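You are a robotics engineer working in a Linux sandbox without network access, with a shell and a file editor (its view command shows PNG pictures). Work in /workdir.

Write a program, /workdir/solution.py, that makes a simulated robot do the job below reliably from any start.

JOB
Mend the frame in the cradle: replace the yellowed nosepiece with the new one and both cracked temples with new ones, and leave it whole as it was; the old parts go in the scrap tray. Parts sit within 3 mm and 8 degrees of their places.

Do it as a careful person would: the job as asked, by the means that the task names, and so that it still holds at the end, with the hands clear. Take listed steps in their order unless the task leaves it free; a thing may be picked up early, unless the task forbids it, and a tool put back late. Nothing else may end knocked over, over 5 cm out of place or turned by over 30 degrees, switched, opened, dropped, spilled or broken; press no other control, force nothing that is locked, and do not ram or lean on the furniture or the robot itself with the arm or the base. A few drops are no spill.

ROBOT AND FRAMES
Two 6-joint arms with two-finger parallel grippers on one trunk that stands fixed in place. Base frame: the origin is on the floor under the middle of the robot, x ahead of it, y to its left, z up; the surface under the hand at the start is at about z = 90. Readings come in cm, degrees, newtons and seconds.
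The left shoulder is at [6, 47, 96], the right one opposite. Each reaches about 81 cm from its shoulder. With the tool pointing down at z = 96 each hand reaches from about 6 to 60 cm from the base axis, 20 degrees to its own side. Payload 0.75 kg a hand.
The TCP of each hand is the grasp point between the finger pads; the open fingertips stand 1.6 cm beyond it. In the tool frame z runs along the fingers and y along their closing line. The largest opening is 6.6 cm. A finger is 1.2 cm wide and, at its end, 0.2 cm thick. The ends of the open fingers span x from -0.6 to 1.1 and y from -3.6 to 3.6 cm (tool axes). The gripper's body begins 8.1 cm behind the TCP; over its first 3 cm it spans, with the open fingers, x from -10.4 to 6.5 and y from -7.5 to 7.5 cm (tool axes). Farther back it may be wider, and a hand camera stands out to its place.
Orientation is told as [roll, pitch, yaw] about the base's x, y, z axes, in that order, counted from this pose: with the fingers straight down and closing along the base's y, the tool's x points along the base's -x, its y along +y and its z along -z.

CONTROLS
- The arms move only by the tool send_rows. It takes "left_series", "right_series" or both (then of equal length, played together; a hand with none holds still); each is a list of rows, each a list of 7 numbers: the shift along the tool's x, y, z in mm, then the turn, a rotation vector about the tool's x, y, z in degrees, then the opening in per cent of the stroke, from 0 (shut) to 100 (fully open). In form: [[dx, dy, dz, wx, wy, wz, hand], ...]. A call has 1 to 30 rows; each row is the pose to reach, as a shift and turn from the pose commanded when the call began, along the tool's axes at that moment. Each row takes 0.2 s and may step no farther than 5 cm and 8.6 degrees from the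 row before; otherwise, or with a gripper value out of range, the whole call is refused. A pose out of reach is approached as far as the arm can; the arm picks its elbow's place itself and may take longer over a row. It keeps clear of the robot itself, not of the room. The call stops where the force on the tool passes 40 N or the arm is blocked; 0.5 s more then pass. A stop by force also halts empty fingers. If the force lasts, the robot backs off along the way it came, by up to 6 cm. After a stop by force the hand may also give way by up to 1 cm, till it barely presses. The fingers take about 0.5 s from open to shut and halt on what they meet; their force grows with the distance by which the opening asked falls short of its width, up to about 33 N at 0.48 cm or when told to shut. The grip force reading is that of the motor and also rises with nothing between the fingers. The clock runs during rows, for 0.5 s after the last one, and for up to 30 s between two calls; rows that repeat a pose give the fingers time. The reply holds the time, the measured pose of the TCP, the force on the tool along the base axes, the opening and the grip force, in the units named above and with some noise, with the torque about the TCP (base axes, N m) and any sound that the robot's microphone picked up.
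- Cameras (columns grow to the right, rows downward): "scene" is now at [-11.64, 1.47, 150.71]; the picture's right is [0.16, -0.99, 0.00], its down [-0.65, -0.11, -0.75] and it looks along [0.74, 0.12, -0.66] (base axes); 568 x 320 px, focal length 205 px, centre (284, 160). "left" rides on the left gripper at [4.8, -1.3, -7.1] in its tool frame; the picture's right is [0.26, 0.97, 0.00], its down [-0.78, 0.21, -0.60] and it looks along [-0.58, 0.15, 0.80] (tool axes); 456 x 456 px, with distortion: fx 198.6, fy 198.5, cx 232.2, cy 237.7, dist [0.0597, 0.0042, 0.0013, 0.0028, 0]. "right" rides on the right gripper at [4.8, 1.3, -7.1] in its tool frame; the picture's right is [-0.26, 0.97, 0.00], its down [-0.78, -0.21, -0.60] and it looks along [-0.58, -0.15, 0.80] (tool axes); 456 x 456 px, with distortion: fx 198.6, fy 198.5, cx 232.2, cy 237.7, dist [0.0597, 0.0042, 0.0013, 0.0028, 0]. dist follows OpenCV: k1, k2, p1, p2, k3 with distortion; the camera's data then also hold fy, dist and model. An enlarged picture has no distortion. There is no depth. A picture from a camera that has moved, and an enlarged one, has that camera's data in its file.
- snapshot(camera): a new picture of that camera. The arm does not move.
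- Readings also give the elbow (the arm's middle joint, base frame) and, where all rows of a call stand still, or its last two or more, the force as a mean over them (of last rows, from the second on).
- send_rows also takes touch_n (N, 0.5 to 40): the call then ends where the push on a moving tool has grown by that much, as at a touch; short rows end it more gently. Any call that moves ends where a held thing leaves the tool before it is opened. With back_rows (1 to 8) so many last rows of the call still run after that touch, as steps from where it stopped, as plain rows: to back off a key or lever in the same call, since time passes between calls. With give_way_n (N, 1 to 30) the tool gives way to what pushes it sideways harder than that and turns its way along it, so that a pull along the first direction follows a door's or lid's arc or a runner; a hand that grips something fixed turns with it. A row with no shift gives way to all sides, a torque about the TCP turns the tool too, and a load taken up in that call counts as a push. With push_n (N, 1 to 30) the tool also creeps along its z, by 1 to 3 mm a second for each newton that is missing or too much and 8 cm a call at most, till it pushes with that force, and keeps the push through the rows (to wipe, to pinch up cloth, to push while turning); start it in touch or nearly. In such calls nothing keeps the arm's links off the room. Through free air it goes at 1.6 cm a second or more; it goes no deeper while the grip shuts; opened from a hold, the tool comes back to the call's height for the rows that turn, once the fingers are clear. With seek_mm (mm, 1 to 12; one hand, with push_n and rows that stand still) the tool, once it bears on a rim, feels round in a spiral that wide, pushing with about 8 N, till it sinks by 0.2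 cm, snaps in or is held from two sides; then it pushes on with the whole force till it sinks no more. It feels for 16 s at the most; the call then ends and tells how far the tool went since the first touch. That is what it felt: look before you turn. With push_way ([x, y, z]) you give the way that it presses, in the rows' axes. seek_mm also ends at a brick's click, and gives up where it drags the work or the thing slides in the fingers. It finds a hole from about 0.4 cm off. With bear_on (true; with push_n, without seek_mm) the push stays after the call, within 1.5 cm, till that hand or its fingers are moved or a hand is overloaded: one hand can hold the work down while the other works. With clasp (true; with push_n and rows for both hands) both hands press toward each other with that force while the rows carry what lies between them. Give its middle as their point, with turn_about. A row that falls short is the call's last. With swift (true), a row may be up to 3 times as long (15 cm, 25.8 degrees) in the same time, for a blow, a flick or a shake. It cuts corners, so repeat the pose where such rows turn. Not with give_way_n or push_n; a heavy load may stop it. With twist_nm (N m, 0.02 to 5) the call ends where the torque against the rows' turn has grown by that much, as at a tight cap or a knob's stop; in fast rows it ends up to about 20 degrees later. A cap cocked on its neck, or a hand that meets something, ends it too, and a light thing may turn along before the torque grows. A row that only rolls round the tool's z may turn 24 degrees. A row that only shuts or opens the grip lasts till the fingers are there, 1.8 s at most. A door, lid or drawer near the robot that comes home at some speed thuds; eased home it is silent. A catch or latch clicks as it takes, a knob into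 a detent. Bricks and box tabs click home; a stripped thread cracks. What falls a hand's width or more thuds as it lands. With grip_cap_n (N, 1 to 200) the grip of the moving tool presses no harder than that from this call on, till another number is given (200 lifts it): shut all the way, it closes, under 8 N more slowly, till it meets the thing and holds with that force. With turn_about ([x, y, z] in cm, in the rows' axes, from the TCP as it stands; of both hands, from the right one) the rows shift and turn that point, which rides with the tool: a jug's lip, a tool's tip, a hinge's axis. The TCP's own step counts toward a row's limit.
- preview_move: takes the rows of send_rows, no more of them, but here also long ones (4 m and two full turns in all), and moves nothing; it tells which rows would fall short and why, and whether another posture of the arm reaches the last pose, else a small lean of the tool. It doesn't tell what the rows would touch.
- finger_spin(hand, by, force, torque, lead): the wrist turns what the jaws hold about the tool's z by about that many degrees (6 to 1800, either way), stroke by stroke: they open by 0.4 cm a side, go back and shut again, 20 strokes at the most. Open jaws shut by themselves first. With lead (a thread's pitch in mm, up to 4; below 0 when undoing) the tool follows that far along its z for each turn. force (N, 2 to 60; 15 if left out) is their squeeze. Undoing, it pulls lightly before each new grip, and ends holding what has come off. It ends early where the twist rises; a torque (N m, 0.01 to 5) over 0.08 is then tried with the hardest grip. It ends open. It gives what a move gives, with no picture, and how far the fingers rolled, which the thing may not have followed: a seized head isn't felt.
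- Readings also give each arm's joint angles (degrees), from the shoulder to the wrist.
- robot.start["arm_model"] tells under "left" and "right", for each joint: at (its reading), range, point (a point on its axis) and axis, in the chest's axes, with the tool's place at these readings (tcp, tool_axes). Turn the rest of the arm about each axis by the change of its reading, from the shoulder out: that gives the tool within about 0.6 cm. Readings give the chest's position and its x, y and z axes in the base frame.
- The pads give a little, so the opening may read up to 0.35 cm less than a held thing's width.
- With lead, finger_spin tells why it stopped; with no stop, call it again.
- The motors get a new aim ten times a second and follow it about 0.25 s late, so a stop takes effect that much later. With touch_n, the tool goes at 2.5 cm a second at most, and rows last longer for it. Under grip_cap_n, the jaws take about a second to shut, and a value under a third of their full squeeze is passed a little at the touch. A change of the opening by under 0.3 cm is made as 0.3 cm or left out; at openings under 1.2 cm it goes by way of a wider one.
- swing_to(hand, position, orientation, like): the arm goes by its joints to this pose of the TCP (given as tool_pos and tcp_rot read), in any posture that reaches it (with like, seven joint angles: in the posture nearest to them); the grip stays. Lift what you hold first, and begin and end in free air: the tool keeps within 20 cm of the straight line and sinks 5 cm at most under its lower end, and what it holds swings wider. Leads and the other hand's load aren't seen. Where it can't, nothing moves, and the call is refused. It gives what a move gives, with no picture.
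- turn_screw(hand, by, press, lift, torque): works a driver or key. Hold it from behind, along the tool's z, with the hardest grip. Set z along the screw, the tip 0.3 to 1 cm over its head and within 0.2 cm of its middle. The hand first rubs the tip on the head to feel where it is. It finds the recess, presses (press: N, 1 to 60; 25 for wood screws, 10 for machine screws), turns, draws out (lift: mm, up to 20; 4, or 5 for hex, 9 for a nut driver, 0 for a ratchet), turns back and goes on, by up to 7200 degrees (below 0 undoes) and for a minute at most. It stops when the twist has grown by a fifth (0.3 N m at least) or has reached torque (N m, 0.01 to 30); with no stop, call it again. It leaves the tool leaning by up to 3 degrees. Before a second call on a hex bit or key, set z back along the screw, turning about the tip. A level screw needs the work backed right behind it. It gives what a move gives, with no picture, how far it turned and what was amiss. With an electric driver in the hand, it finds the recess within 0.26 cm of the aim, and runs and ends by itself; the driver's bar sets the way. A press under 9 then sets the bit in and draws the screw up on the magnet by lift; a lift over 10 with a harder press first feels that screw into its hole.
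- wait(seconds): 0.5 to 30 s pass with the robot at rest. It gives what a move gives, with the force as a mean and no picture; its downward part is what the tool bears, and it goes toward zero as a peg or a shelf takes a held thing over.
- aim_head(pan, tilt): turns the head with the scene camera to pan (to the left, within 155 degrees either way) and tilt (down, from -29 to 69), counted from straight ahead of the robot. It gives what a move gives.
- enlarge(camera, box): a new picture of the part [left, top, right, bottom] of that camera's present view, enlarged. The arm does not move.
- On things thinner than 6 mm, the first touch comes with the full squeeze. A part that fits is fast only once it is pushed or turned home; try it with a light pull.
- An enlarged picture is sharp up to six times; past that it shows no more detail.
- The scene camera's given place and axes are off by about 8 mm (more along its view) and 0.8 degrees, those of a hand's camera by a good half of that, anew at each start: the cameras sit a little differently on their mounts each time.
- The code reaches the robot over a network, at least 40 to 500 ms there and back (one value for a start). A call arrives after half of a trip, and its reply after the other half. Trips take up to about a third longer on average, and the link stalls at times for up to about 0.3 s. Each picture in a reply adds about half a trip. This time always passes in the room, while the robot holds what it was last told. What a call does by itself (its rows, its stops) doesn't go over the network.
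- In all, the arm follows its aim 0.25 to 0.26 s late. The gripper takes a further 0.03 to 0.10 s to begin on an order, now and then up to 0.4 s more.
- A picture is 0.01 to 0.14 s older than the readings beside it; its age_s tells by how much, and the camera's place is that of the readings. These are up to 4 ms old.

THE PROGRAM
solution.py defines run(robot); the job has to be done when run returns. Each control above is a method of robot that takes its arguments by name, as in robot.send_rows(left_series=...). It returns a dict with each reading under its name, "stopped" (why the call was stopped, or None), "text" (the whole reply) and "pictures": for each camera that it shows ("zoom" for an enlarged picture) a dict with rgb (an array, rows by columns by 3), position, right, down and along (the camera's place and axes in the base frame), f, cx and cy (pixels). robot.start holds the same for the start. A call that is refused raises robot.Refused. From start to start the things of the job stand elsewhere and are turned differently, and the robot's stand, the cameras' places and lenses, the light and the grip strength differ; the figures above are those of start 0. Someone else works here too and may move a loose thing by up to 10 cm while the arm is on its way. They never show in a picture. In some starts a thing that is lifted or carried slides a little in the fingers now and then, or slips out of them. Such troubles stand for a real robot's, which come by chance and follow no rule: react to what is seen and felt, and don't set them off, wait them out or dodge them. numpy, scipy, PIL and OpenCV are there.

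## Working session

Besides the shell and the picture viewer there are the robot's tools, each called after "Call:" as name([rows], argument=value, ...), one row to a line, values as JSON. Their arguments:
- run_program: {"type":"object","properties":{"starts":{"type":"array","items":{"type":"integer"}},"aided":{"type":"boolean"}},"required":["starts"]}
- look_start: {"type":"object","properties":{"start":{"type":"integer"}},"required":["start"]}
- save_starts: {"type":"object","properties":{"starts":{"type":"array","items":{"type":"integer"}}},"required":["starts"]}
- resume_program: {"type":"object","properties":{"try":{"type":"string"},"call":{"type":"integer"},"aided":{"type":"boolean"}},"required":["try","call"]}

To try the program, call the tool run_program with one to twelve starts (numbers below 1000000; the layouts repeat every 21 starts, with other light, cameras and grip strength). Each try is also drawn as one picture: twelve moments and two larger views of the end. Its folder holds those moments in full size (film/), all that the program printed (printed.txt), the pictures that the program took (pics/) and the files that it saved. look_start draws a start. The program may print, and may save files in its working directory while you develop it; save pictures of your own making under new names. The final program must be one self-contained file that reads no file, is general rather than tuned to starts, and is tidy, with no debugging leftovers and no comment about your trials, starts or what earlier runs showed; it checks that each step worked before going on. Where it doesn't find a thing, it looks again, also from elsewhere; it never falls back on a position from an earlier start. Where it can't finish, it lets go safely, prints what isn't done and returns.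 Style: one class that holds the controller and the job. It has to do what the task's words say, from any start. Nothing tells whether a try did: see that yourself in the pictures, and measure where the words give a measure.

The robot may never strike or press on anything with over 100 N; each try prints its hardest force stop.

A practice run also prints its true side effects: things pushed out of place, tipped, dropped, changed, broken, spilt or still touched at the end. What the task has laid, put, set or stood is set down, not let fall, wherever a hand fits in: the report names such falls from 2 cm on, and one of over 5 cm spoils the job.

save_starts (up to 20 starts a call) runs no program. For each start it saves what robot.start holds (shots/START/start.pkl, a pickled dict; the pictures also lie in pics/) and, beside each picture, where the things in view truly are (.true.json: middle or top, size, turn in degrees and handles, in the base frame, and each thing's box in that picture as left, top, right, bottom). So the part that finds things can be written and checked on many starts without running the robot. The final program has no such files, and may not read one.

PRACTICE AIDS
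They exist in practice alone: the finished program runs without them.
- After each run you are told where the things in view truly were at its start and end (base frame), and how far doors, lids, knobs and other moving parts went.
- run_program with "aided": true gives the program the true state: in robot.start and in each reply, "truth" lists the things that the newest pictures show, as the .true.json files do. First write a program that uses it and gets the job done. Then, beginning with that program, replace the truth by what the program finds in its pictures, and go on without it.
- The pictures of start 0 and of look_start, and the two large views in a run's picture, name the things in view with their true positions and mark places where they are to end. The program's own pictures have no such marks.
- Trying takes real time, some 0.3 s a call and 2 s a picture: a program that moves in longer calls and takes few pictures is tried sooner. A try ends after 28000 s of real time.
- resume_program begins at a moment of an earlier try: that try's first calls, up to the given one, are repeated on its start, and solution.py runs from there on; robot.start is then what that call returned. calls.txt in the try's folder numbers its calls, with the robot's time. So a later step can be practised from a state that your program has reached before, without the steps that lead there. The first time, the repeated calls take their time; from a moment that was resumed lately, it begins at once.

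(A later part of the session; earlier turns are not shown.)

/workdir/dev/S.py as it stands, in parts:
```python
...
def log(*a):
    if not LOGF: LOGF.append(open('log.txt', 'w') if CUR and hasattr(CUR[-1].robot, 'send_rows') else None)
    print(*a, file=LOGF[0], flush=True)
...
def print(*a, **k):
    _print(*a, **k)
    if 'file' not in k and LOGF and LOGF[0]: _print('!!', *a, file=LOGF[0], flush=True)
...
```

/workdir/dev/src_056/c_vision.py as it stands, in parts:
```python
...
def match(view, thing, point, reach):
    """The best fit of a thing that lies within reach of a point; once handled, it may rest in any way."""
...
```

View /workdir/runs/057_start208/film.png

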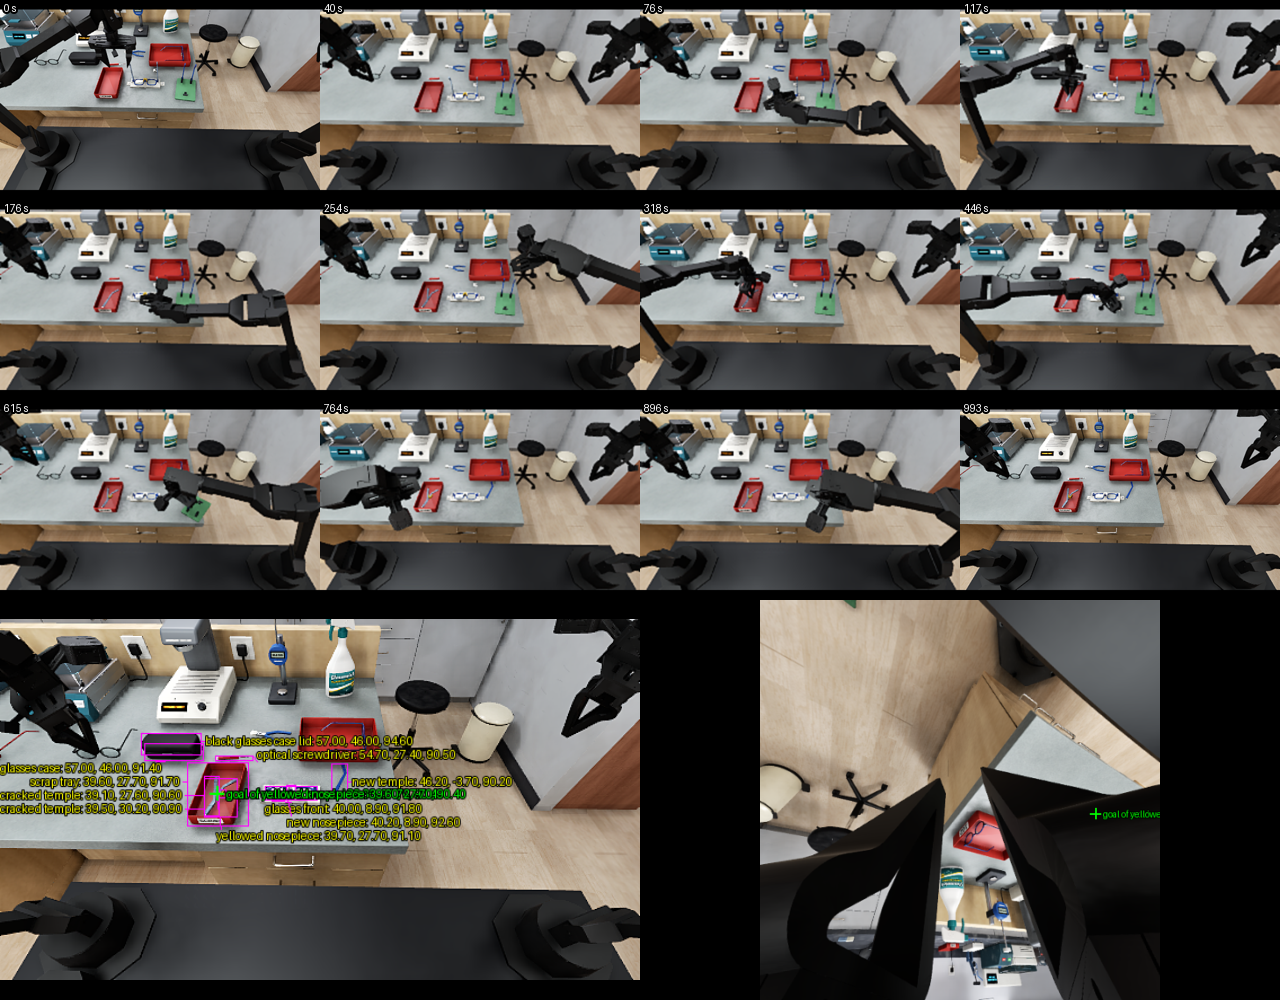

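```bash
cd /workdir && sed -n 205,296p runs/057_start208/log.txt | cut -c1-220; cat dev/hooks.py | head -120
```

```text
  sight 286 True 0.75 359 w0.00 before [ 0.01  0.03 -0.22] now [ 0.02  0.   -0.26] [ 0.2  0.1 -0.5]
  enter 286 True
    bear 287 left -3 [-0.01  0.01  0.11] [8.9, -9.2, 4.3]
    bear 288 left -6 [-0.02  0.02  0.1 ] [4.0, -4.7, 4.8]
    bear 289 left -3 [-0.08  0.02  0.02] [5.1, -7.0, 2.2]
  let go 290 new nosepiece socket (39.50 7.70 92.41 | yaw -2 lean 0) low 91.92
MARK insert293 call 293 t 523.1 cpu 63
PRESS left (39.6 7.7 93.6 | 0 0 1) reserve 14
  travel 294 right (26.0 -38.0 116.4 | 45 10 -0)
  travel 296 left (39.6 7.7 96.6 | 0 0 1)
  locate 297 left True (0.92, 370) [ 0.1  -0.02  0.05]
  travel 299 left (39.6 7.7 95.9 | 0 0 1)
   >> 304 stopped in row 2 (left hand): the force on the tool changed by as much as was asked; the commanded pose now lies on the row's line, as far along as the tool got
   >> 305 stopped in row 5 (left hand): the force on the tool changed by as much as was asked; the commanded pose now lies on the row's line, as far along as the tool got
  touch 305 [ 0.01 -0.07  0.22]
    bear 306 left -3 [-0.02  0.   -0.21] [-3.8, 4.2, 3.1]
    bear 307 left -6 [ 0.01 -0.02 -0.22] [-6.2, 6.2, 3.4]
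    bear 308 left -9 [ 0.03 -0.04 -0.24] [3.1, -3.8, 12.7]
   >> 309 heard: snap
    bear 309 left -12 [ 0.02 -0.02 -0.34] [4.2, -4.9, 15.5]
    bear 310 left -3 [-0.01 -0.    0.01] [-3.0, 3.7, 5.2]
  lift off 314 None iou 0.10
MARK press314 call 314 t 550.6 cpu 64
  travel 315 left (26.0 38.0 116.4 | -45 10 0)
  shows 316 new nosepiece True area 1.92
FETCH new left temple left 386 (39.5 -12.1 95.8 | -99 62 -0) spot None score 1.8
FETCH new right temple right 278 (38.9 -15.7 95.8 | 81 62 -0) spot None score 1.7
FETCH new right temple right 4 (39.4 -16.4 94.5 | -9 46 -0) spot None score 1.4
  note 317 spares board True 0.99 168 (34.74 -13.20 90.00 | yaw -9 lean 0)
FETCH new left temple left 386 (39.5 -12.1 95.8 | -99 62 -0) spot None score 1.8
  travel 319 left (29.5 -9.7 101.4 | -30 30 180)
  note 321 spares board True 0.97 192 (35.20 -13.23 89.85 | yaw -9 lean 1)
  note 321 spares board True 1.00 99 (35.14 -20.16 89.85 | yaw 5 lean 1)
!! FAKE spares board (-0.06543859852206424, -6.935904176287346)
FETCH new left temple left 386 (39.4 -18.0 95.7 | -84 61 0) spot None score 1.7
  travel 322 left (39.1 -14.9 97.4 | -84 61 0)
  note 324 new left temple False 0.00 0 None
FETCH new left temple left 388 (39.4 -18.0 95.8 | -84 69 0) spot None score 1.6
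  travel 325 left (35.6 -12.1 100.0 | -90 40 180)
   >> 326 heard: thud
  note 327 spares board True 0.89 161 (32.28 -18.66 89.83 | yaw -37 lean 0)
  travel 329 left (26.0 38.0 116.4 | -45 10 0)
  travel 331 right (28.8 -13.4 101.3 | -60 30 180)
  note 332 spares board True 0.95 175 (32.17 -18.46 90.11 | yaw -37 lean 0)
!! there is no way to take the new left temple
    bear 333 left 0 [ 0.13 -0.07 -0.07] [-2.0, 2.7, -0.6]
    bear 335 right 0 [ 0.11  0.12 -0.01] [1.9, 6.6, 2.0]
  travel 337 right (26.0 -38.0 116.4 | 45 10 -0)
  note 338 spares board True 0.95 148 (31.87 -18.44 90.00 | yaw -38 lean 0)
  travel 339 right (28.3 -13.2 101.4 | -60 30 180)
  note 340 spares board True 0.85 154 (32.16 -18.46 90.12 | yaw -37 lean 0)
!! there is no way to take the new left temple
    bear 341 left 0 [-0.12  0.02  0.01] [-0.9, 1.3, -4.0]
    bear 343 right 0 [ 0.03 -0.05  0.07] [-3.6, -7.5, -2.5]
  travel 345 left (26.0 38.0 116.4 | -45 10 0)
  travel 346 right (26.0 -38.0 116.4 | 45 10 -0)
  note 347 spares board True 0.94 147 (31.87 -18.44 90.00 | yaw -38 lean 0)
  travel 348 right (28.3 -13.2 101.4 | -60 30 180)
  note 349 spares board True 0.86 156 (32.15 -18.46 90.11 | yaw -37 lean 0)
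!! there is no way to take the new left temple
    bear 350 left 0 [ 0.06 -0.06 -0.1 ] [-1.4, 2.6, -3.4]
    bear 352 right 0 [-0.06 -0.1   0.04] [-1.6, -2.2, -2.6]
  travel 354 right (26.0 -38.0 116.4 | 45 10 -0)
  note 355 spares board True 0.95 148 (31.87 -18.44 90.00 | yaw -38 lean 0)
  travel 356 right (28.3 -13.2 101.4 | -60 30 180)
  note 357 spares board True 0.89 163 (32.13 -18.45 90.12 | yaw -37 lean 0)
!! there is no way to take the new left temple
    bear 358 left 0 [-0.01  0.02  0.  ] [2.9, -1.8, 2.5]
   >> 359 left hand out of reach, approached as far as the arm can: row 4 (row 4: joint 5 at its end (1 is at the shoulder); short by 1.0 cm and 0.0 degrees)
    bear 360 right 0 [-0.01 -0.02  0.04] [-2.5, -4.7, -1.4]
  travel 362 left (26.0 38.0 116.4 | -45 10 0)
  travel 363 right (26.0 -38.0 116.4 | 45 10 -0)
  note 364 spares board True 0.94 147 (31.87 -18.44 90.00 | yaw -38 lean 0)
FETCH new right temple right 4 (34.4 -23.5 94.5 | -38 46 0) spot None score 1.4
  travel 365 right (28.3 -13.2 101.4 | -60 30 180)
  note 366 spares board True 0.89 162 (32.13 -18.46 90.14 | yaw -37 lean 0)
FETCH new right temple right 4 (34.7 -23.5 94.7 | -37 46 0) spot None score 1.4
  travel 367 right (32.7 -21.9 97.1 | -37 46 0)
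  note 369 new right temple False 0.00 0 None
FETCH new right temple right 4 (34.7 -23.5 94.7 | -37 46 0) spot None score 1.1
  travel 370 right (31.9 -20.8 109.6 | 60 10 180)
   >> 370 heard: thud, thud, thud
  note 371 spares board False 0.00 0 (32.23 -20.36 90.00 | yaw 50 lean 0)
  note 372 spares board False 0.00 0 None
  travel 373 right (32.4 -17.0 109.6 | 0 0 60)
  note 374 spares board False 0.00 0 (33.84 -19.39 90.00 | yaw -9 lean 0)
  note 375 spares board False 0.00 0 None
  travel 376 right (28.8 -15.5 109.2 | -30 10 0)
  note 377 spares board False 0.00 1 (32.04 -20.63 90.00 | yaw -91 lean 0)
  note 379 spares board False 0.09 10 (33.53 -29.03 90.02 | yaw 27 lean 0)
  travel 380 right (26.0 -38.0 116.4 | 45 10 -0)
  note 381 spares board False 0.00 0 None


# ---- development hooks
import pickle, json, time, base64, zlib, traceback
from PIL import Image
np.set_printoptions(precision=2, suppress=True, linewidth=170)
QUIET = [0]
_call = Mender.call
def call(self, control, **a):
    self.ncall = getattr(self, 'ncall', 0) + 1
    class R:
        def __getattr__(s, n):
            def f(**k):
                rep = getattr(robot, n)(**k)
                if 'zoom' in rep.get('pictures', {}): self.pic = rep['pictures']['zoom']
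                for l in rep['text'].split('\n'):
                    if n not in ('enlarge', 'snapshot') and not l.startswith(('time_s', 'left_', 'right_', 'chest', 'head pan')) and 'joints allow' not in l and 'stops so far' not in l: log('   >>', self.ncall, l[:170])
                return rep
            return f
    robot = self.robot; self.robot = R()
    try: return _call(self, control, **a)
    finally: self.robot = robot
Mender.call = call
LOGF = []
def log(*a):
    if not LOGF: LOGF.append(open('log.txt', 'w') if CUR and hasattr(CUR[-1].robot, 'send_rows') else None)
    print(*a, file=LOGF[0], flush=True)
_fit = fit
def fit(*a, **k):
    r = _fit(*a, **k); fit.last = (round(float(r.share), 2), int(r.count)); return r
fit.last = None
def draw(view, pieces, im=None, col=(255, 0, 0)):
    im = np.clip(view.image, 0, 255).astype('u1') if im is None else im
    for u in outline(view, pieces, getattr(view, 'hide', ()), 3)[1]: im[int(u[1]):int(u[1]) + 2, int(u[0]):int(u[0]) + 2] = col
    return im
def describe(T):
    z = T[:3, 2]; yaw = heading(z); tilt = 180 - lean(T); M = pointing(yaw, tilt).T @ T[:3, :3]
    return '(%.1f %.1f %.1f | %.0f %.0f %.0f)' % (*put(T, FINGERTIP), yaw, tilt, heading(M[:, 0]))
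def where(T): return None if T is None else '(%.2f %.2f %.2f | yaw %.0f lean %.0f)' % (*T[:3, 3], heading(T[:3, 0]), lean(T))
STATES = {}; CUR = []
def mark(m, name):
    d = {k: v for k, v in m.__dict__.items() if k not in ('robot', 'now', 'pic', 'lenses', 'views', 'seen')}
    d['lenses'] = {k: {**p, 'rgb': np.zeros(p['rgb'].shape[:2] + (3,), 'u1')} for k, p in m.lenses.items()}
    STATES[name] = (m.ncall, base64.b64encode(zlib.compress(pickle.dumps(slim(d)))).decode())
    json.dump(STATES, open('states.json', 'w')); log('MARK', name, 'call', m.ncall, 't', m.now['time_s'], 'cpu %.0f' % time.process_time())
KEEP = ('level', 'at', 'place', 'rest', 'in_hand', 'handled')
def slim(d):
    out = {k: d[k] for k in ('lenses', 'sounds', 'ncall')}
    out['things'] = [{k: getattr(t, k) for k in KEEP if hasattr(t, k)} for t in (d['frame'], d['tray'], d['board'], *d['parts'])]
    out['clutter'] = d['clutter'].bulk
    out['arms'] = [{**{k: v for k, v in a.__dict__.items() if k not in ('other', 'load')}, 'load': a.load and a.load.name} for a in d['arms']]
    return out
def resume(robot):
    d = pickle.loads(zlib.decompress(base64.b64decode(STATE[1])))
    m = Mender(Bag(start={**robot.start, 'pictures': d['lenses']})); m.robot = robot; m.sounds, m.ncall, m.clutter.bulk = d['sounds'], d['ncall'], d['clutter']
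    for t, v in zip((m.frame, m.tray, m.board, *m.parts), d['things']): t.__dict__.update(v)
    for a, v in zip(m.arms, d['arms']): a.__dict__.update(v); a.load = next((p for p in m.parts if p.name == v['load']), None)
    return m
_init = Mender.__init__
def init(self, robot): _init(self, robot); self.ncall = 0; CUR.append(self)
Mender.__init__ = init
def run(robot):
    try: test(robot)
    except Exception:
        print(traceback.format_exc()[-900:])
    m = CUR[-1]; mark(m, 'end'); pickle.dump({k: v for k, v in m.now.items() if k != 'pictures'}, open('now.pkl', 'wb'))
def wrap(name, after=None, before=None):
    if not hasattr(Mender, name): return
    f = getattr(Mender, name)
    def g(self, *a, **k):
        if before: before(self, *a, **k)
        r = f(self, *a, **k)
        if after: after(self, r, *a, **k)
        return r
    setattr(Mender, name, g)
wrap('note', lambda m, r, t, seen: log('  note', m.ncall, t.name, r, '%.2f %d' % (seen.share, seen.count), where(getattr(seen, 'T', None))))
wrap('calibrate', lambda m, r, a: log('  calibrate', a.name, fit.last, a.mount[:3, 3], angle(a.mount)))
wrap('locate', before=lambda m, a, rough=True: setattr(a, 'was', put(m.hand(a), FINGERTIP)),
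     after=lambda m, r, a, rough=True: log('  locate', m.ncall, a.name, r is not None, fit.last, put(m.hand(a), FINGERTIP) - a.was))
wrap('travel', before=lambda m, a, T: log('  travel', m.ncall + 1, a.name, describe(T)))
VERB = [0]
def rel(m, arm):
    T = inv(m.seat(arm.load)) @ m.held(arm)
    return '%s %s' % (m.offset(arm), angle(T).round(1))
def show(m, arm, name):
    P = placed(m.held(arm), arm.load.shape)
    Image.fromarray(np.concatenate([draw(v, placed(m.frame.at, m.frame.shape), draw(v, P, None, (255, 255, 0))) for v in m.views], 1)).save(name + '.jpg', quality=88)
def after_sight(m, r, a, *k):
    log('  sight', m.ncall, r, '%.2f %d w%.2f' % (m.seen.share, m.seen.count, m.seen.wrong) if m.views else None, 'before', a.before, 'now', rel(m, a))
    if m.views: show(m, a, 'sight%03d' % m.ncall)
wrap('sight_load', after_sight, lambda m, a, *k: (setattr(a, 'before', m.offset(a)), setattr(m, 'views', None)))
wrap('plan_pull', lambda m, p, part: log('PULL', part.name, p.arm.name, describe(part.at @ part.grips[p.grip]), 'hold', describe(p.hold), 'lever %.1f gap %.1f score %.1f' % (p.lever, p.gap, p.score)))
wrap('plan_fetch', lambda m, p, part: p.score > -99 and log('FETCH', part.name, p.arm.name, p.grip, describe(part.at @ part.grips[p.grip]), 'spot', where(p.spot), 'score %.1f' % p.score))
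wrap('close_on', lambda m, r, a, part, g: log('  gripped', m.ncall, m.gap(a), put(m.hand(a), FINGERTIP) - put(part.at @ part.grips[g], FINGERTIP)))
wrap('bear', lambda m, r, a, T, p, f, *k: log('    bear', m.ncall, a.name, round(f[2]), put(m.hand(a), p) - put(T, p), m.now[a.name + '_ft_force']))
wrap('let_go', before=lambda m, a, place, away: log('  let go', m.ncall + 1, a.load.name, place, where(m.held(a)), 'low %.2f' % put(m.held(a), np.concatenate(a.load.shape))[:, 2].min()))
for _n in ('survey', 'pull', 'pick', 'discard', 'lay_aside', 'insert', 'press'):
    wrap(_n, lambda m, r, *a, _n=_n: mark(m, '%s%d' % (_n, m.ncall)))
_fit_held = fit_held
def fit_held(part, hand, views, seat):
    r = _fit_held(part, hand, views, seat)
    if LOGF and LOGF[0]:
        vs = [{**vars(v), 'masks': {}, 'image': cv2.imencode('.jpg', np.clip(v.image, 0, 255).astype('u1'), [1, 97, cv2.IMWRITE_JPEG_SAMPLING_FACTOR, cv2.IMWRITE_JPEG_SAMPLING_FACTOR_444])[1]} for v in views]
        pickle.dump(dict(name=part.name, in_hand=part.in_hand, hand=hand, views=vs, seat=seat, T=r.T), open('held%03d.pkl' % CUR[-1].ncall, 'wb'))
    return r
_print = print
def print(*a, **k):
    _print(*a, **k)
    if 'file' not in k and LOGF and LOGF[0]: _print('!!', *a, file=LOGF[0], flush=True)
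wrap('lift_off', lambda m, r, a, T: log('  lift off', m.ncall, r, 'iou %.2f' % m.iou))
wrap('trim', lambda m, r, a, p, g, w, later=0: log('  trim', m.ncall, np.array(m.misses), '->', put(m.hand(a), p) - g))
wrap('enter', lambda m, r, a, aside: log('  enter', m.ncall, r))
wrap('plan_press', lambda m, r, part: log('PRESS', r[0].name, describe(r[1]), 'reserve %.0f' % reserve(r[0], shift(2.5 * Z) @ r[1])))
wrap('touch_down', lambda m, r, a, T: log('  touch', m.ncall, put(r, FINGERTIP) - put(T, FINGERTIP)))
wrap('map_clutter', lambda m, r: log('  clutter', [(*b.min(0)[:2].round().astype(int).tolist(), *b.max(0)[:2].round().astype(int).tolist()) for b in m.clutter.bulk]))

wrap('shows', lambda m, r, part, region: log('  shows', m.ncall, part.name, r, 'area %.2f' % m.area))
LINES = []
wrap('line', lambda m, r, a, goal, *k, **kk: LINES.append('    line %d miss %s dq %s lead %s slack %s F %s' % (m.ncall, put(m.hand(a), FINGERTIP) - put(goal, FINGERTIP), m.joints(a) - joints_for(a, goal), a.lead, a.slack, m.now[a.name + '_ft_force'])))
_settle = Mender.settle
```

```bash
cd /workdir && cat src/b_shapes.py; sed -n 295,345p runs/057_start208/calls.txt | cut -c1-160
```

```text
# ----------------------------------------------------------------------------- the work
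# The origin of a thing is on the bench under its middle; that of a part is where its peg begins.

BENCH, LENS_TOP, NOSE_TOP, TRAY_FLOOR = 90.0, 1.5, 1.12, 0.4
SEATS = {"left": shift((0.8, 6.35, 2.48)), "right": shift((0.8, -6.35, 2.48)), "nose": shift((0.8, 0, 2.29))}
HOLDERS = {"left": shift((4.5, 2.4, 1.6)), "right": shift((4.5, -2.4, 1.6))}
HOLDER_SHAPES = [span(3.65, 5.35, y - 0.5, y + 0.5, 0.8, 3.4) for y in (2.4, -2.4)]
TRAY_INSIDE = span(-9, 9, -5, 5, TRAY_FLOOR, 2)
CRADLE_RIDGES = [(span(-2.7, -2.25, -4.6, 4.6, 1.2, 1.7), -X), (span(2.25, 2.7, -4.6, 4.6, 1.2, 1.7), X),
                 (span(-0.4, 2, 6.95, 7.4, 1.2, 1.7), Y), (span(-0.4, 2, -7.4, -6.95, 1.2, 1.7), -Y)]


def grid(*choices):
    """Every combination of the choices, as one array for each."""
    return np.array(list(product(*choices)), float).T


def both_sides(pieces):
    return pieces + [piece * (1, -1, 1) for piece in pieces]


def thing(name, colour, shape, bulk, marks, yaws, rests=(np.eye(4),), sure=0.5, **more):
    """Something on the bench: its shape is what is seen, its bulk what the arms keep clear of.

    Marks are points to aim cameras at, yaws and rests the ways in which it may lie, and sure is
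    the share of its outline that has to match.  Level is the height of what it lies on.
    """
    return Bag(name=name, colour=colour, shape=shape, bulk=bulk, marks=np.array(marks, float),
               yaws=yaws, rests=rests, rest=rests[0], sure=sure, at=None, level=0, place=None,
               handled=False, not_at=[], **more)


def others(things, without):
    return [thing for thing in things if all(thing is not other for other in without)]


def boxes_of(things, kind="bulk"):
    return [box for thing in things if thing.at is not None for box in placed(thing.at, getattr(thing, kind))]


def resting(shape, *turns):
    """The poses in which a shape lies on the bench when turned so."""
    return [pose(R, -(np.concatenate(shape) @ R[2]).min() * Z) for R in turns]


def rim():
    """A lens's rim: a tube along a rounded rectangle, in convex pieces."""
    t, u = np.radians(np.arange(0, 361, 11.25)), np.radians(np.arange(0, 360, 22.5))
    way, half = np.c_[np.cos(t), np.sin(t), 0 * t], np.array([1.9, 2.35, 1])
    line, out = np.sign(way) * np.abs(way) ** 0.56 * half, np.sign(way) * np.abs(way) ** 1.44 / half
    rings = (line + (0, 3.3, 1.44))[:, None] + 0.24 * (
        (out / length(out)[:, None])[:, None] * np.cos(u)[:, None] + np.outer(np.sin(u), Z))
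    return [np.r_[a, b] for a, b in zip(rings, rings[1:])]


def slab(half_x, half_y, radius, height):
    """A plate with rounded corners."""
    x, y, z, t = grid((-1, 1), (-1, 1), (0, height), np.radians(range(0, 91, 15)))
    return np.c_[x * (half_x - radius + radius * np.cos(t)), y * (half_y - radius + radius * np.sin(t)), z]


def spectacle_frame():
    hinge = [span(0.22, 1.38, 5.6, 6.8, 1.2, 1.8, 0.1), span(0.225, 1.375, 5.925, 6.775, 1.7, 2.48)]
    bridge = [span(0.34, 1.26, -1.1, 1.1, 1.2, 1.68, 0.08), span(0.42, 1.18, -0.525, 0.525, 1.6, 2.28)]
    cradle = [span(-3.2, 3.2, -9.8, 9.8, 0, 0.5), span(-3.2, 3.2, -7.8, 7.8, 0, 1.7)]
    marks = [(1.9 * np.cos(a), side * (3.3 + 2.4 * np.sin(a)), 1.7)
             for side in (1, -1) for a in np.radians(range(0, 360, 36))] + [(0.8, 6.9, 1.7), (0.8, -6.9, 1.7)]
    return thing("frame", "blue", both_sides(rim() + hinge) + bridge, cradle + both_sides(hinge[1:]),
                 marks, range(-30, 31, 10), sure=0.4, floor=SQUARE * (3.2, 7.8, 0) + LENS_TOP * Z)


def scrap_tray():
    walls = both_sides([span(-9.5, 9.5, 5.1, 5.5, 0, 3.5)])
    walls += [span(x - 0.2, x + 0.2, -5.5, 5.5, 0, 3.5) for x in (-9.3, 9.3)]
    marks = np.c_[grid((-9.5, -3, 3, 9.5), (-5.5, 5.5), (3.5,)).T]
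    return thing("scrap tray", "red", [slab(9.5, 5.5, 1, 3.5)], walls, marks, range(-90, 90, 10),
                 floor=SQUARE * (9, 5, 0) + TRAY_FLOOR * Z)


def spares_board():
    bulk = [span(-7, 7, -5, 5, 0, 0.8), span(-4.6, -2.4, -1.1, 1.1, 0.8, 2.2), *HOLDER_SHAPES]
    marks = np.c_[grid((-7, 0, 7), (-5, 5), (0.8,)).T]
    return thing("spares board", "green", [slab(7, 5, 0.75, 0.8)], bulk, marks, range(-90, 90, 10),
                 floor=SQUARE * (7, 5, 0) + 0.8 * Z)


def temple(name, colour, seat):
    """A temple, gripped by the faces or the edges of its shank; by the very fingertips if it has fallen flat."""
    def pieces(bevel):
        return [wedge((-0.555, 0.555, -0.21, 0.21, 0), (-0.3, 0.3, -0.21, 0.21, 10.18), bevel),
                block((-1.22, 0, 11.61), (0.86, 0.42, 3.55), bevel, about(Y, -32.5)),
                span(-0.3, 0.3, -0.15, 0.15, -0.61, 0.2, bevel / 2)]

    marks = np.array([(0, 0, z) for z in (-0.6, 1, 2.5, 7, 10)] + [(-2.2, 0, 13.2)])
    upright = grid((3.5, 4.5, 6, 8), range(0, 360, 90), (0, -12, 12), range(30, 96, 8), (0, 180), (0,))
    fallen = grid((3.5, 4.5, 6, 8), (90, 270), (0,), range(50, 131, 8), (0, 180), (1,))
    height, yaw, skew, tilt, spin, flat = np.c_[upright, fallen]
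    by_edges = yaw % 180 > 0
    shallow = (0.07 - 0.5 * np.abs(np.cos(np.radians(tilt)))) / np.sin(np.radians(tilt))
    depth = np.where(flat, shallow, np.where(by_edges, 0.65, 0.85))
    y, way, swerve, slope, roll = grid((-2, 0, 2), (0, 180), (-15, 0, 15), (-15, 0, 15), range(0, 360, 30))
    return thing(
        name, colour, pieces(0.08), pieces(0), marks, range(0, 360, 10),
        resting(pieces(0), about(X, 90), about(X, -90)),
        seat=seat, peg=0.6, top=None, near_peg=marks[:3], middle=np.array([-0.7, 0, 6.5]), opening=2.2,
        grips=tips_at(np.outer(height, Z), pointing(yaw + skew, tilt, spin), depth),
        widths=np.where(by_edges, 0.78, 0.34),
        grip_cost=0.03 * height + 0.03 * np.abs(skew) + np.where(flat, 2 - 3 * depth, 0.004 * np.abs(tilt - 65)),
        fit_cost=np.where((skew == 0) & (spin == 0), 0.1 * height + 1.4 * by_edges, np.inf),
        drops=pose(about(Z, way + swerve) @ about(Y, slope) @ about(X, roll) @ about(Z, 90), np.outer(y, Y)))


def nosepiece(name, colour):
    """A nosepiece, gripped across its wings or from the end of a wing to the back of its bar.

    The latter grip has to be square to the bar, or the part spins out of the fingers.
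    """
    def pieces(bevel):
        wing = block((-0.625, 0.754, 0.6), (2.1, 0.45, 1.02), 0.87 * bevel, about(Z, -13))
        return [span(-0.4, 0.4, -0.81, 0.81, 0, 1.12, bevel), *both_sides([wing]),
                span(-0.135, 0.135, -0.29, 0.29, -0.49, 0.1)]

    marks = np.vstack([-0.5 * Z, *both_sides([np.array([(0.3, 0.7, 1.1), (-1.6, 1, 1.1), (-1.6, 1, 0.1)])])])
    tilts = (*range(0, 65, 8), *range(120, 181, 12))
    yaw, tilt, bank, spin = grid((0, 180), tilts, (0, -10, 10), (0, 180))
    across = tips_at(np.outer(np.where(tilt < 90, 0.6, 0.38), Z) - 0.55 * X,
                     about(X, bank) @ pointing(yaw, tilt, spin), 0.35)
    grip_cost = 0.004 * np.minimum(tilt, 180 - tilt) + 0.04 * np.abs(bank)
    fit_cost = np.where((tilt < 90) & (bank == 0), 0, np.inf)
    side, tilt, bank, spin = grid((1, -1), tilts, (0, -10, 10, 20), (0, 180))
    along = tips_at(np.c_[0 * side - 0.62, -0.75 * side, np.where(tilt < 90, 0.6, 0.38)],
                    about(Y, bank) @ pointing(side * 91, tilt, spin), 0.35)
    grip_cost = np.r_[grip_cost, 0.4 + 0.004 * np.minimum(tilt, 180 - tilt) + 0.025 * np.abs(bank)]
    x, y, yaw, slope, roll = grid((-4, 0, 4), (-2, 0, 2), range(0, 360, 30), (-15, 15, 45), (-40, 0, 40))
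    rests = resting(pieces(0.12), *(about(Y, pitch) @ about(X, roll) for pitch, roll in (
        (-20, 0), (90, 0), (5, 41), (5, -41), (11, 90), (11, -90), (-90, 0), (0, 180))))
    return thing(
        name, colour, pieces(0.22), pieces(0), marks, range(0, 360, 15), rests,
        seat="nose", peg=0.5, top=NOSE_TOP, near_peg=marks, middle=np.array([-0.6, 0, 0.5]), opening=3.2,
        grips=np.r_[across, along], widths=np.full(len(grip_cost), 1.85),
        grip_cost=grip_cost, fit_cost=np.r_[fit_cost, np.full(len(along), np.inf)],
        drops=pose(about(Z, yaw) @ about(Y, slope) @ about(X, roll), np.c_[x, y, 0 * x]))

295 530.7 s send_rows
296 532.0 s send_rows
297 532.2 s enlarge
298 533.9 s send_rows
299 535.2 s send_rows
300 536.0 s send_rows
301 537.0 s send_rows
302 537.8 s send_rows
303 538.7 s send_rows
304 539.9 s send_rows
305 542.2 s send_rows
306 543.3 s send_rows
307 544.4 s send_rows
308 545.5 s send_rows
309 546.5 s send_rows
310 547.9 s send_rows
311 548.0 s snapshot
312 549.5 s send_rows
313 550.6 s send_rows
314 550.7 s snapshot
315 555.6 s send_rows
316 555.8 s enlarge
317 557.2 s enlarge
318 559.0 s send_rows
319 562.9 s send_rows
320 566.8 s send_rows
321 567.0 s enlarge
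322 571.4 s send_rows
323 575.1 s send_rows
324 575.3 s enlarge
325 580.1 s send_rows
326 584.4 s send_rows
327 584.6 s enlarge
328 586.5 s send_rows
329 590.4 s send_rows
330 593.9 s send_rows
331 599.1 s send_rows
332 599.2 s enlarge
333 601.0 s send_rows
334 602.5 s send_rows
335 603.8 s send_rows
336 605.3 s send_rows
337 609.4 s send_rows
338 609.6 s enlarge
339 615.2 s send_rows
340 615.4 s enlarge
341 617.2 s send_rows
342 618.7 s send_rows
343 620.0 s send_rows
344 621.6 s send_rows
345 623.7 s send_rows
```

```bash
cd /workdir && python3 - <<'E'
import glob,re,numpy as np
n=0;out=[]
for f in sorted(glob.glob('runs/0[45]*/log.txt')):
    t=open(f).read()
    if 'FAKE' in t or 'MARK survey' not in t: continue
    n+=1
    for name in ('spares board','scrap tray','new nosepiece'):
        txt=t.split('gripped')
        seq=[]
        for l in t.split('\n'):
            if name=='new nosepiece' and 'FETCH new nosepiece' in l: seen=True
            m=re.match(r'\s+note (\d+) %s True \S+ \S+ \((\S+) (\S+) '%name,l)
            if m: seq.append((int(m[1]),float(m[2]),float(m[3])))
            if name=='new nosepiece' and 'let go' in l and name in l: break
        if len(seq)>1:
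            s=np.array(seq); d=np.linalg.norm(np.diff(s[:,1:],axis=0),axis=1)
            if d.max()>2: out.append((f.split('/')[1],name,int(s[d.argmax(),0]),int(s[d.argmax()+1,0]),s[d.argmax(),1:].tolist(),s[d.argmax()+1,1:].tolist()))
print(n); [print(o) for o in out]
E
cat src/c_vision.py | sed -n 1,130p
```

```text
89
('041_start86', 'new nosepiece', 27, 193, [47.88, 27.59], [34.35, 37.62])
('042_start105', 'spares board', 285, 287, [36.78, -17.69], [37.96, -14.39])
('042_start122', 'spares board', 342, 392, [38.76, -7.82], [23.12, 28.17])
('053_start187', 'new nosepiece', 171, 188, [48.89, 4.62], [50.77, 2.11])
# ------------------------------------------------------------------------------ pictures


def view_of(picture, correction=np.eye(4)):
    """An undistorted picture, rid of its colour cast, with the corrected pose of its camera."""
    axes = np.stack([picture["right"], picture["down"], picture["along"]], 1)
    T = correction @ pose(Rotation.from_matrix(axes).as_matrix(), picture["position"])
    image = cv2.GaussianBlur(picture["rgb"].astype("f4"), (0, 0), 0.8)
    some = image[::4, ::4].reshape(-1, 3)
    grey = some[(some.min(1) > 0.75 * some.max(1)) & (some.min(1) > 70) & (some.max(1) < 245)]
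    if len(grey) > 500:
        image *= np.median(grey.mean(1, keepdims=True) / grey, 0)
    return Bag(T=T, image=image, size=np.array(image.shape[1::-1]), f=picture["f"],
               centre=np.array([picture["cx"], picture["cy"]], float), masks={}, hide=[], from_head=False)


def pixels(view, points):
    local = put(inv(view.T), points)
    return local[..., :2] / np.maximum(local[..., 2:], 0.3) * view.f + view.centre


def rays(view, uv):
    uv = (np.asarray(uv, float) - view.centre) / view.f
    ray = np.concatenate([uv, np.ones(uv.shape[:-1] + (1,))], -1) @ view.T[:3, :3].T
    return ray / length(ray)[..., None]


def on_level(view, uv, z):
    """Where the pixels' rays meet a level plane."""
    ray = rays(view, uv)
    return view.T[:3, 3] + ray * (z - view.T[2, 3]) / ray[..., 2:]


def brighter(view):
    """The brightness of each pixel over that of the unshaded bench round it; only small things stand out."""
    grey = view.image.min(2)
    cm = int(np.clip(view.f / (view.T[2, 3] - BENCH), 3, 60))
    opened = cv2.morphologyEx(grey, cv2.MORPH_OPEN, np.ones((2 * cm + 1, 2 * cm + 1), "u1"))
    bench = percentile_filter(cv2.resize(grey, 2 * view.size // cm, interpolation=cv2.INTER_AREA), 80, 15)
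    return grey / (np.maximum(opened, cv2.resize(bench, view.size)) + 1)


def mask(view, colour):
    """How well each pixel has the colour, from 0 to 1."""
    if colour not in view.masks:
        r, g, b = np.moveaxis(view.image, 2, 0)
        most, least = view.image.max(2), view.image.min(2)
        share = {
            "blue": lambda: ((b - np.maximum(r, g)) / (b + 12) - 0.19) / 0.16,
            "pale blue": lambda: (0.16 - np.abs((b - r) / (b + 12) - 0.24)) / 0.06,
            "green": lambda: ((g - np.maximum(r, b)) / (g + 12) - 0.10) / 0.08,
            "red": lambda: ((r - np.maximum(g, b)) / (r + 12) - 0.30) / 0.15,
            "yellow": lambda: ((np.minimum(r, 1.3 * g) - b) / (r + 12) - 0.45) / 0.15,
            "black": lambda: (75 - most) / 20,
            "white": lambda: np.minimum((brighter(view) - 1.07) / 0.15, (least / (most + 1) - 0.65) / 0.1),
        }[colour]()
        view.masks[colour] = np.clip(share, 0, 1).astype("f4")
    return view.masks[colour]


def sample(image, uv):
    uv = np.asarray(uv, "f4")
    return cv2.remap(image, uv[..., 0], uv[..., 1], cv2.INTER_LINEAR, borderMode=cv2.BORDER_REPLICATE)


def cover(view, pieces, scale=1):
    """The pixels that convex pieces cover."""
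    canvas = np.zeros(np.round(view.size[::-1] * scale).astype(int), "u1")
    for piece in pieces:
        if ((piece - view.T[:3, 3]) @ view.T[:3, 2]).min() > 0.5:
            hull = cv2.convexHull(((pixels(view, piece) + 0.5) * scale - 0.5).astype("f4"))
            cv2.fillConvexPoly(canvas, np.round(hull * 16).astype("i4"), 1, shift=4)
    return canvas


def outline(view, pieces, hide=(), step=4):
    """Samples along the silhouette: points, their pixels and the outward normals."""
    found = [np.zeros((0, 7))]
    for piece in pieces:
        depth = (piece - view.T[:3, 3]) @ view.T[:3, 2]
        uv = pixels(view, piece)
        if depth.min() < 0.5 or (uv.max(0) < 0).any() or (uv.min(0) > view.size).any():
            continue
        a = cv2.convexHull(uv.astype("f4"), returnPoints=False)[:, 0]
        b = np.roll(a, -1)
        side = length(uv[b] - uv[a]) + 1e-9
        way = np.r_[0, np.cumsum(side)]
        along = np.arange(step / 2, way[-1], step)
        i = np.searchsorted(way, along) - 1
        a, b, t = a[i], b[i], ((along - way[i]) / side[i])[:, None]
        deep = t * depth[a, None] / (t * depth[a, None] + (1 - t) * depth[b, None])
        normal = (uv[b] - uv[a])[:, ::-1] * (1, -1) / side[i, None]
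        found.append(np.c_[piece[a] + deep * (piece[b] - piece[a]), uv[a] + t * (uv[b] - uv[a]), normal])
    found = np.concatenate(found)
    found = found[((found[:, 3:5] > 3) & (found[:, 3:5] < view.size - 4)).all(1)]
    u, v = np.round(found[:, 3:5] + 2 * found[:, 5:]).astype(int).T
    covered = cover(view, pieces) | cv2.dilate(cover(view, hide), np.ones((7, 7), "u1"))
    return np.split(found[covered[v, u] == 0], (3, 5), axis=1)


def nearest_edges(view, uv, normal, reach, colour):
    """Along each normal: the offset of the best edge out of the colour, and its strength."""
    steps = np.arange(-int(reach) - 5, int(reach) + 6.0)
    line = uv[:, None] + steps[:, None] * normal[:, None]
    seen = sample(view.image, line)
    slope = np.zeros(seen.shape[:2])
    slope[:, 1:-1] = length(seen[:, 2:] - seen[:, :-2])
    strength = slope / (slope + 25) * ((line > 0) & (line < view.size - 1)).all(2)
    if colour:
        share = sample(mask(view, colour), line)
        strength[:, 3:-3] *= np.clip(share[:, :-6] - share[:, 6:], 0, 1)
    nearness = np.exp(-0.5 * (steps / max(0.8 * reach, 1.5)) ** 2)
    rows = np.arange(len(uv))
    best = (strength * nearness)[:, 5:-5].argmax(1) + 5
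    weight = strength[rows, best]
    best += slope[rows[:, None], best[:, None] + np.arange(-2, 3)].argmax(1) - 2
    around = best[:, None] + np.arange(-2, 3)
    peak = np.maximum(slope[rows[:, None], around] - 0.5 * slope[rows, best, None], 0) + 1e-6
    return (peak * steps[around]).sum(1) / peak.sum(1), np.where(weight > 0.15, weight, 0)


def fit(pieces, T, views, colour, spread, reaches=(16, 10, 6, 4, 3, 3), prior=None, pivot=None):
    """Move a shape from the pose T until its silhouette lies on the edges in the views.

    Spread tells how far (three shifts, three turns) it may be from the prior pose.  Returns the
    pose, the share and number of silhouette samples matched, and the covariance about the pivot.
    """
    prior = T if prior is None else prior
    pivot = np.concatenate(pieces).mean(0) if pivot is None else pivot
    for reach in reaches:
```

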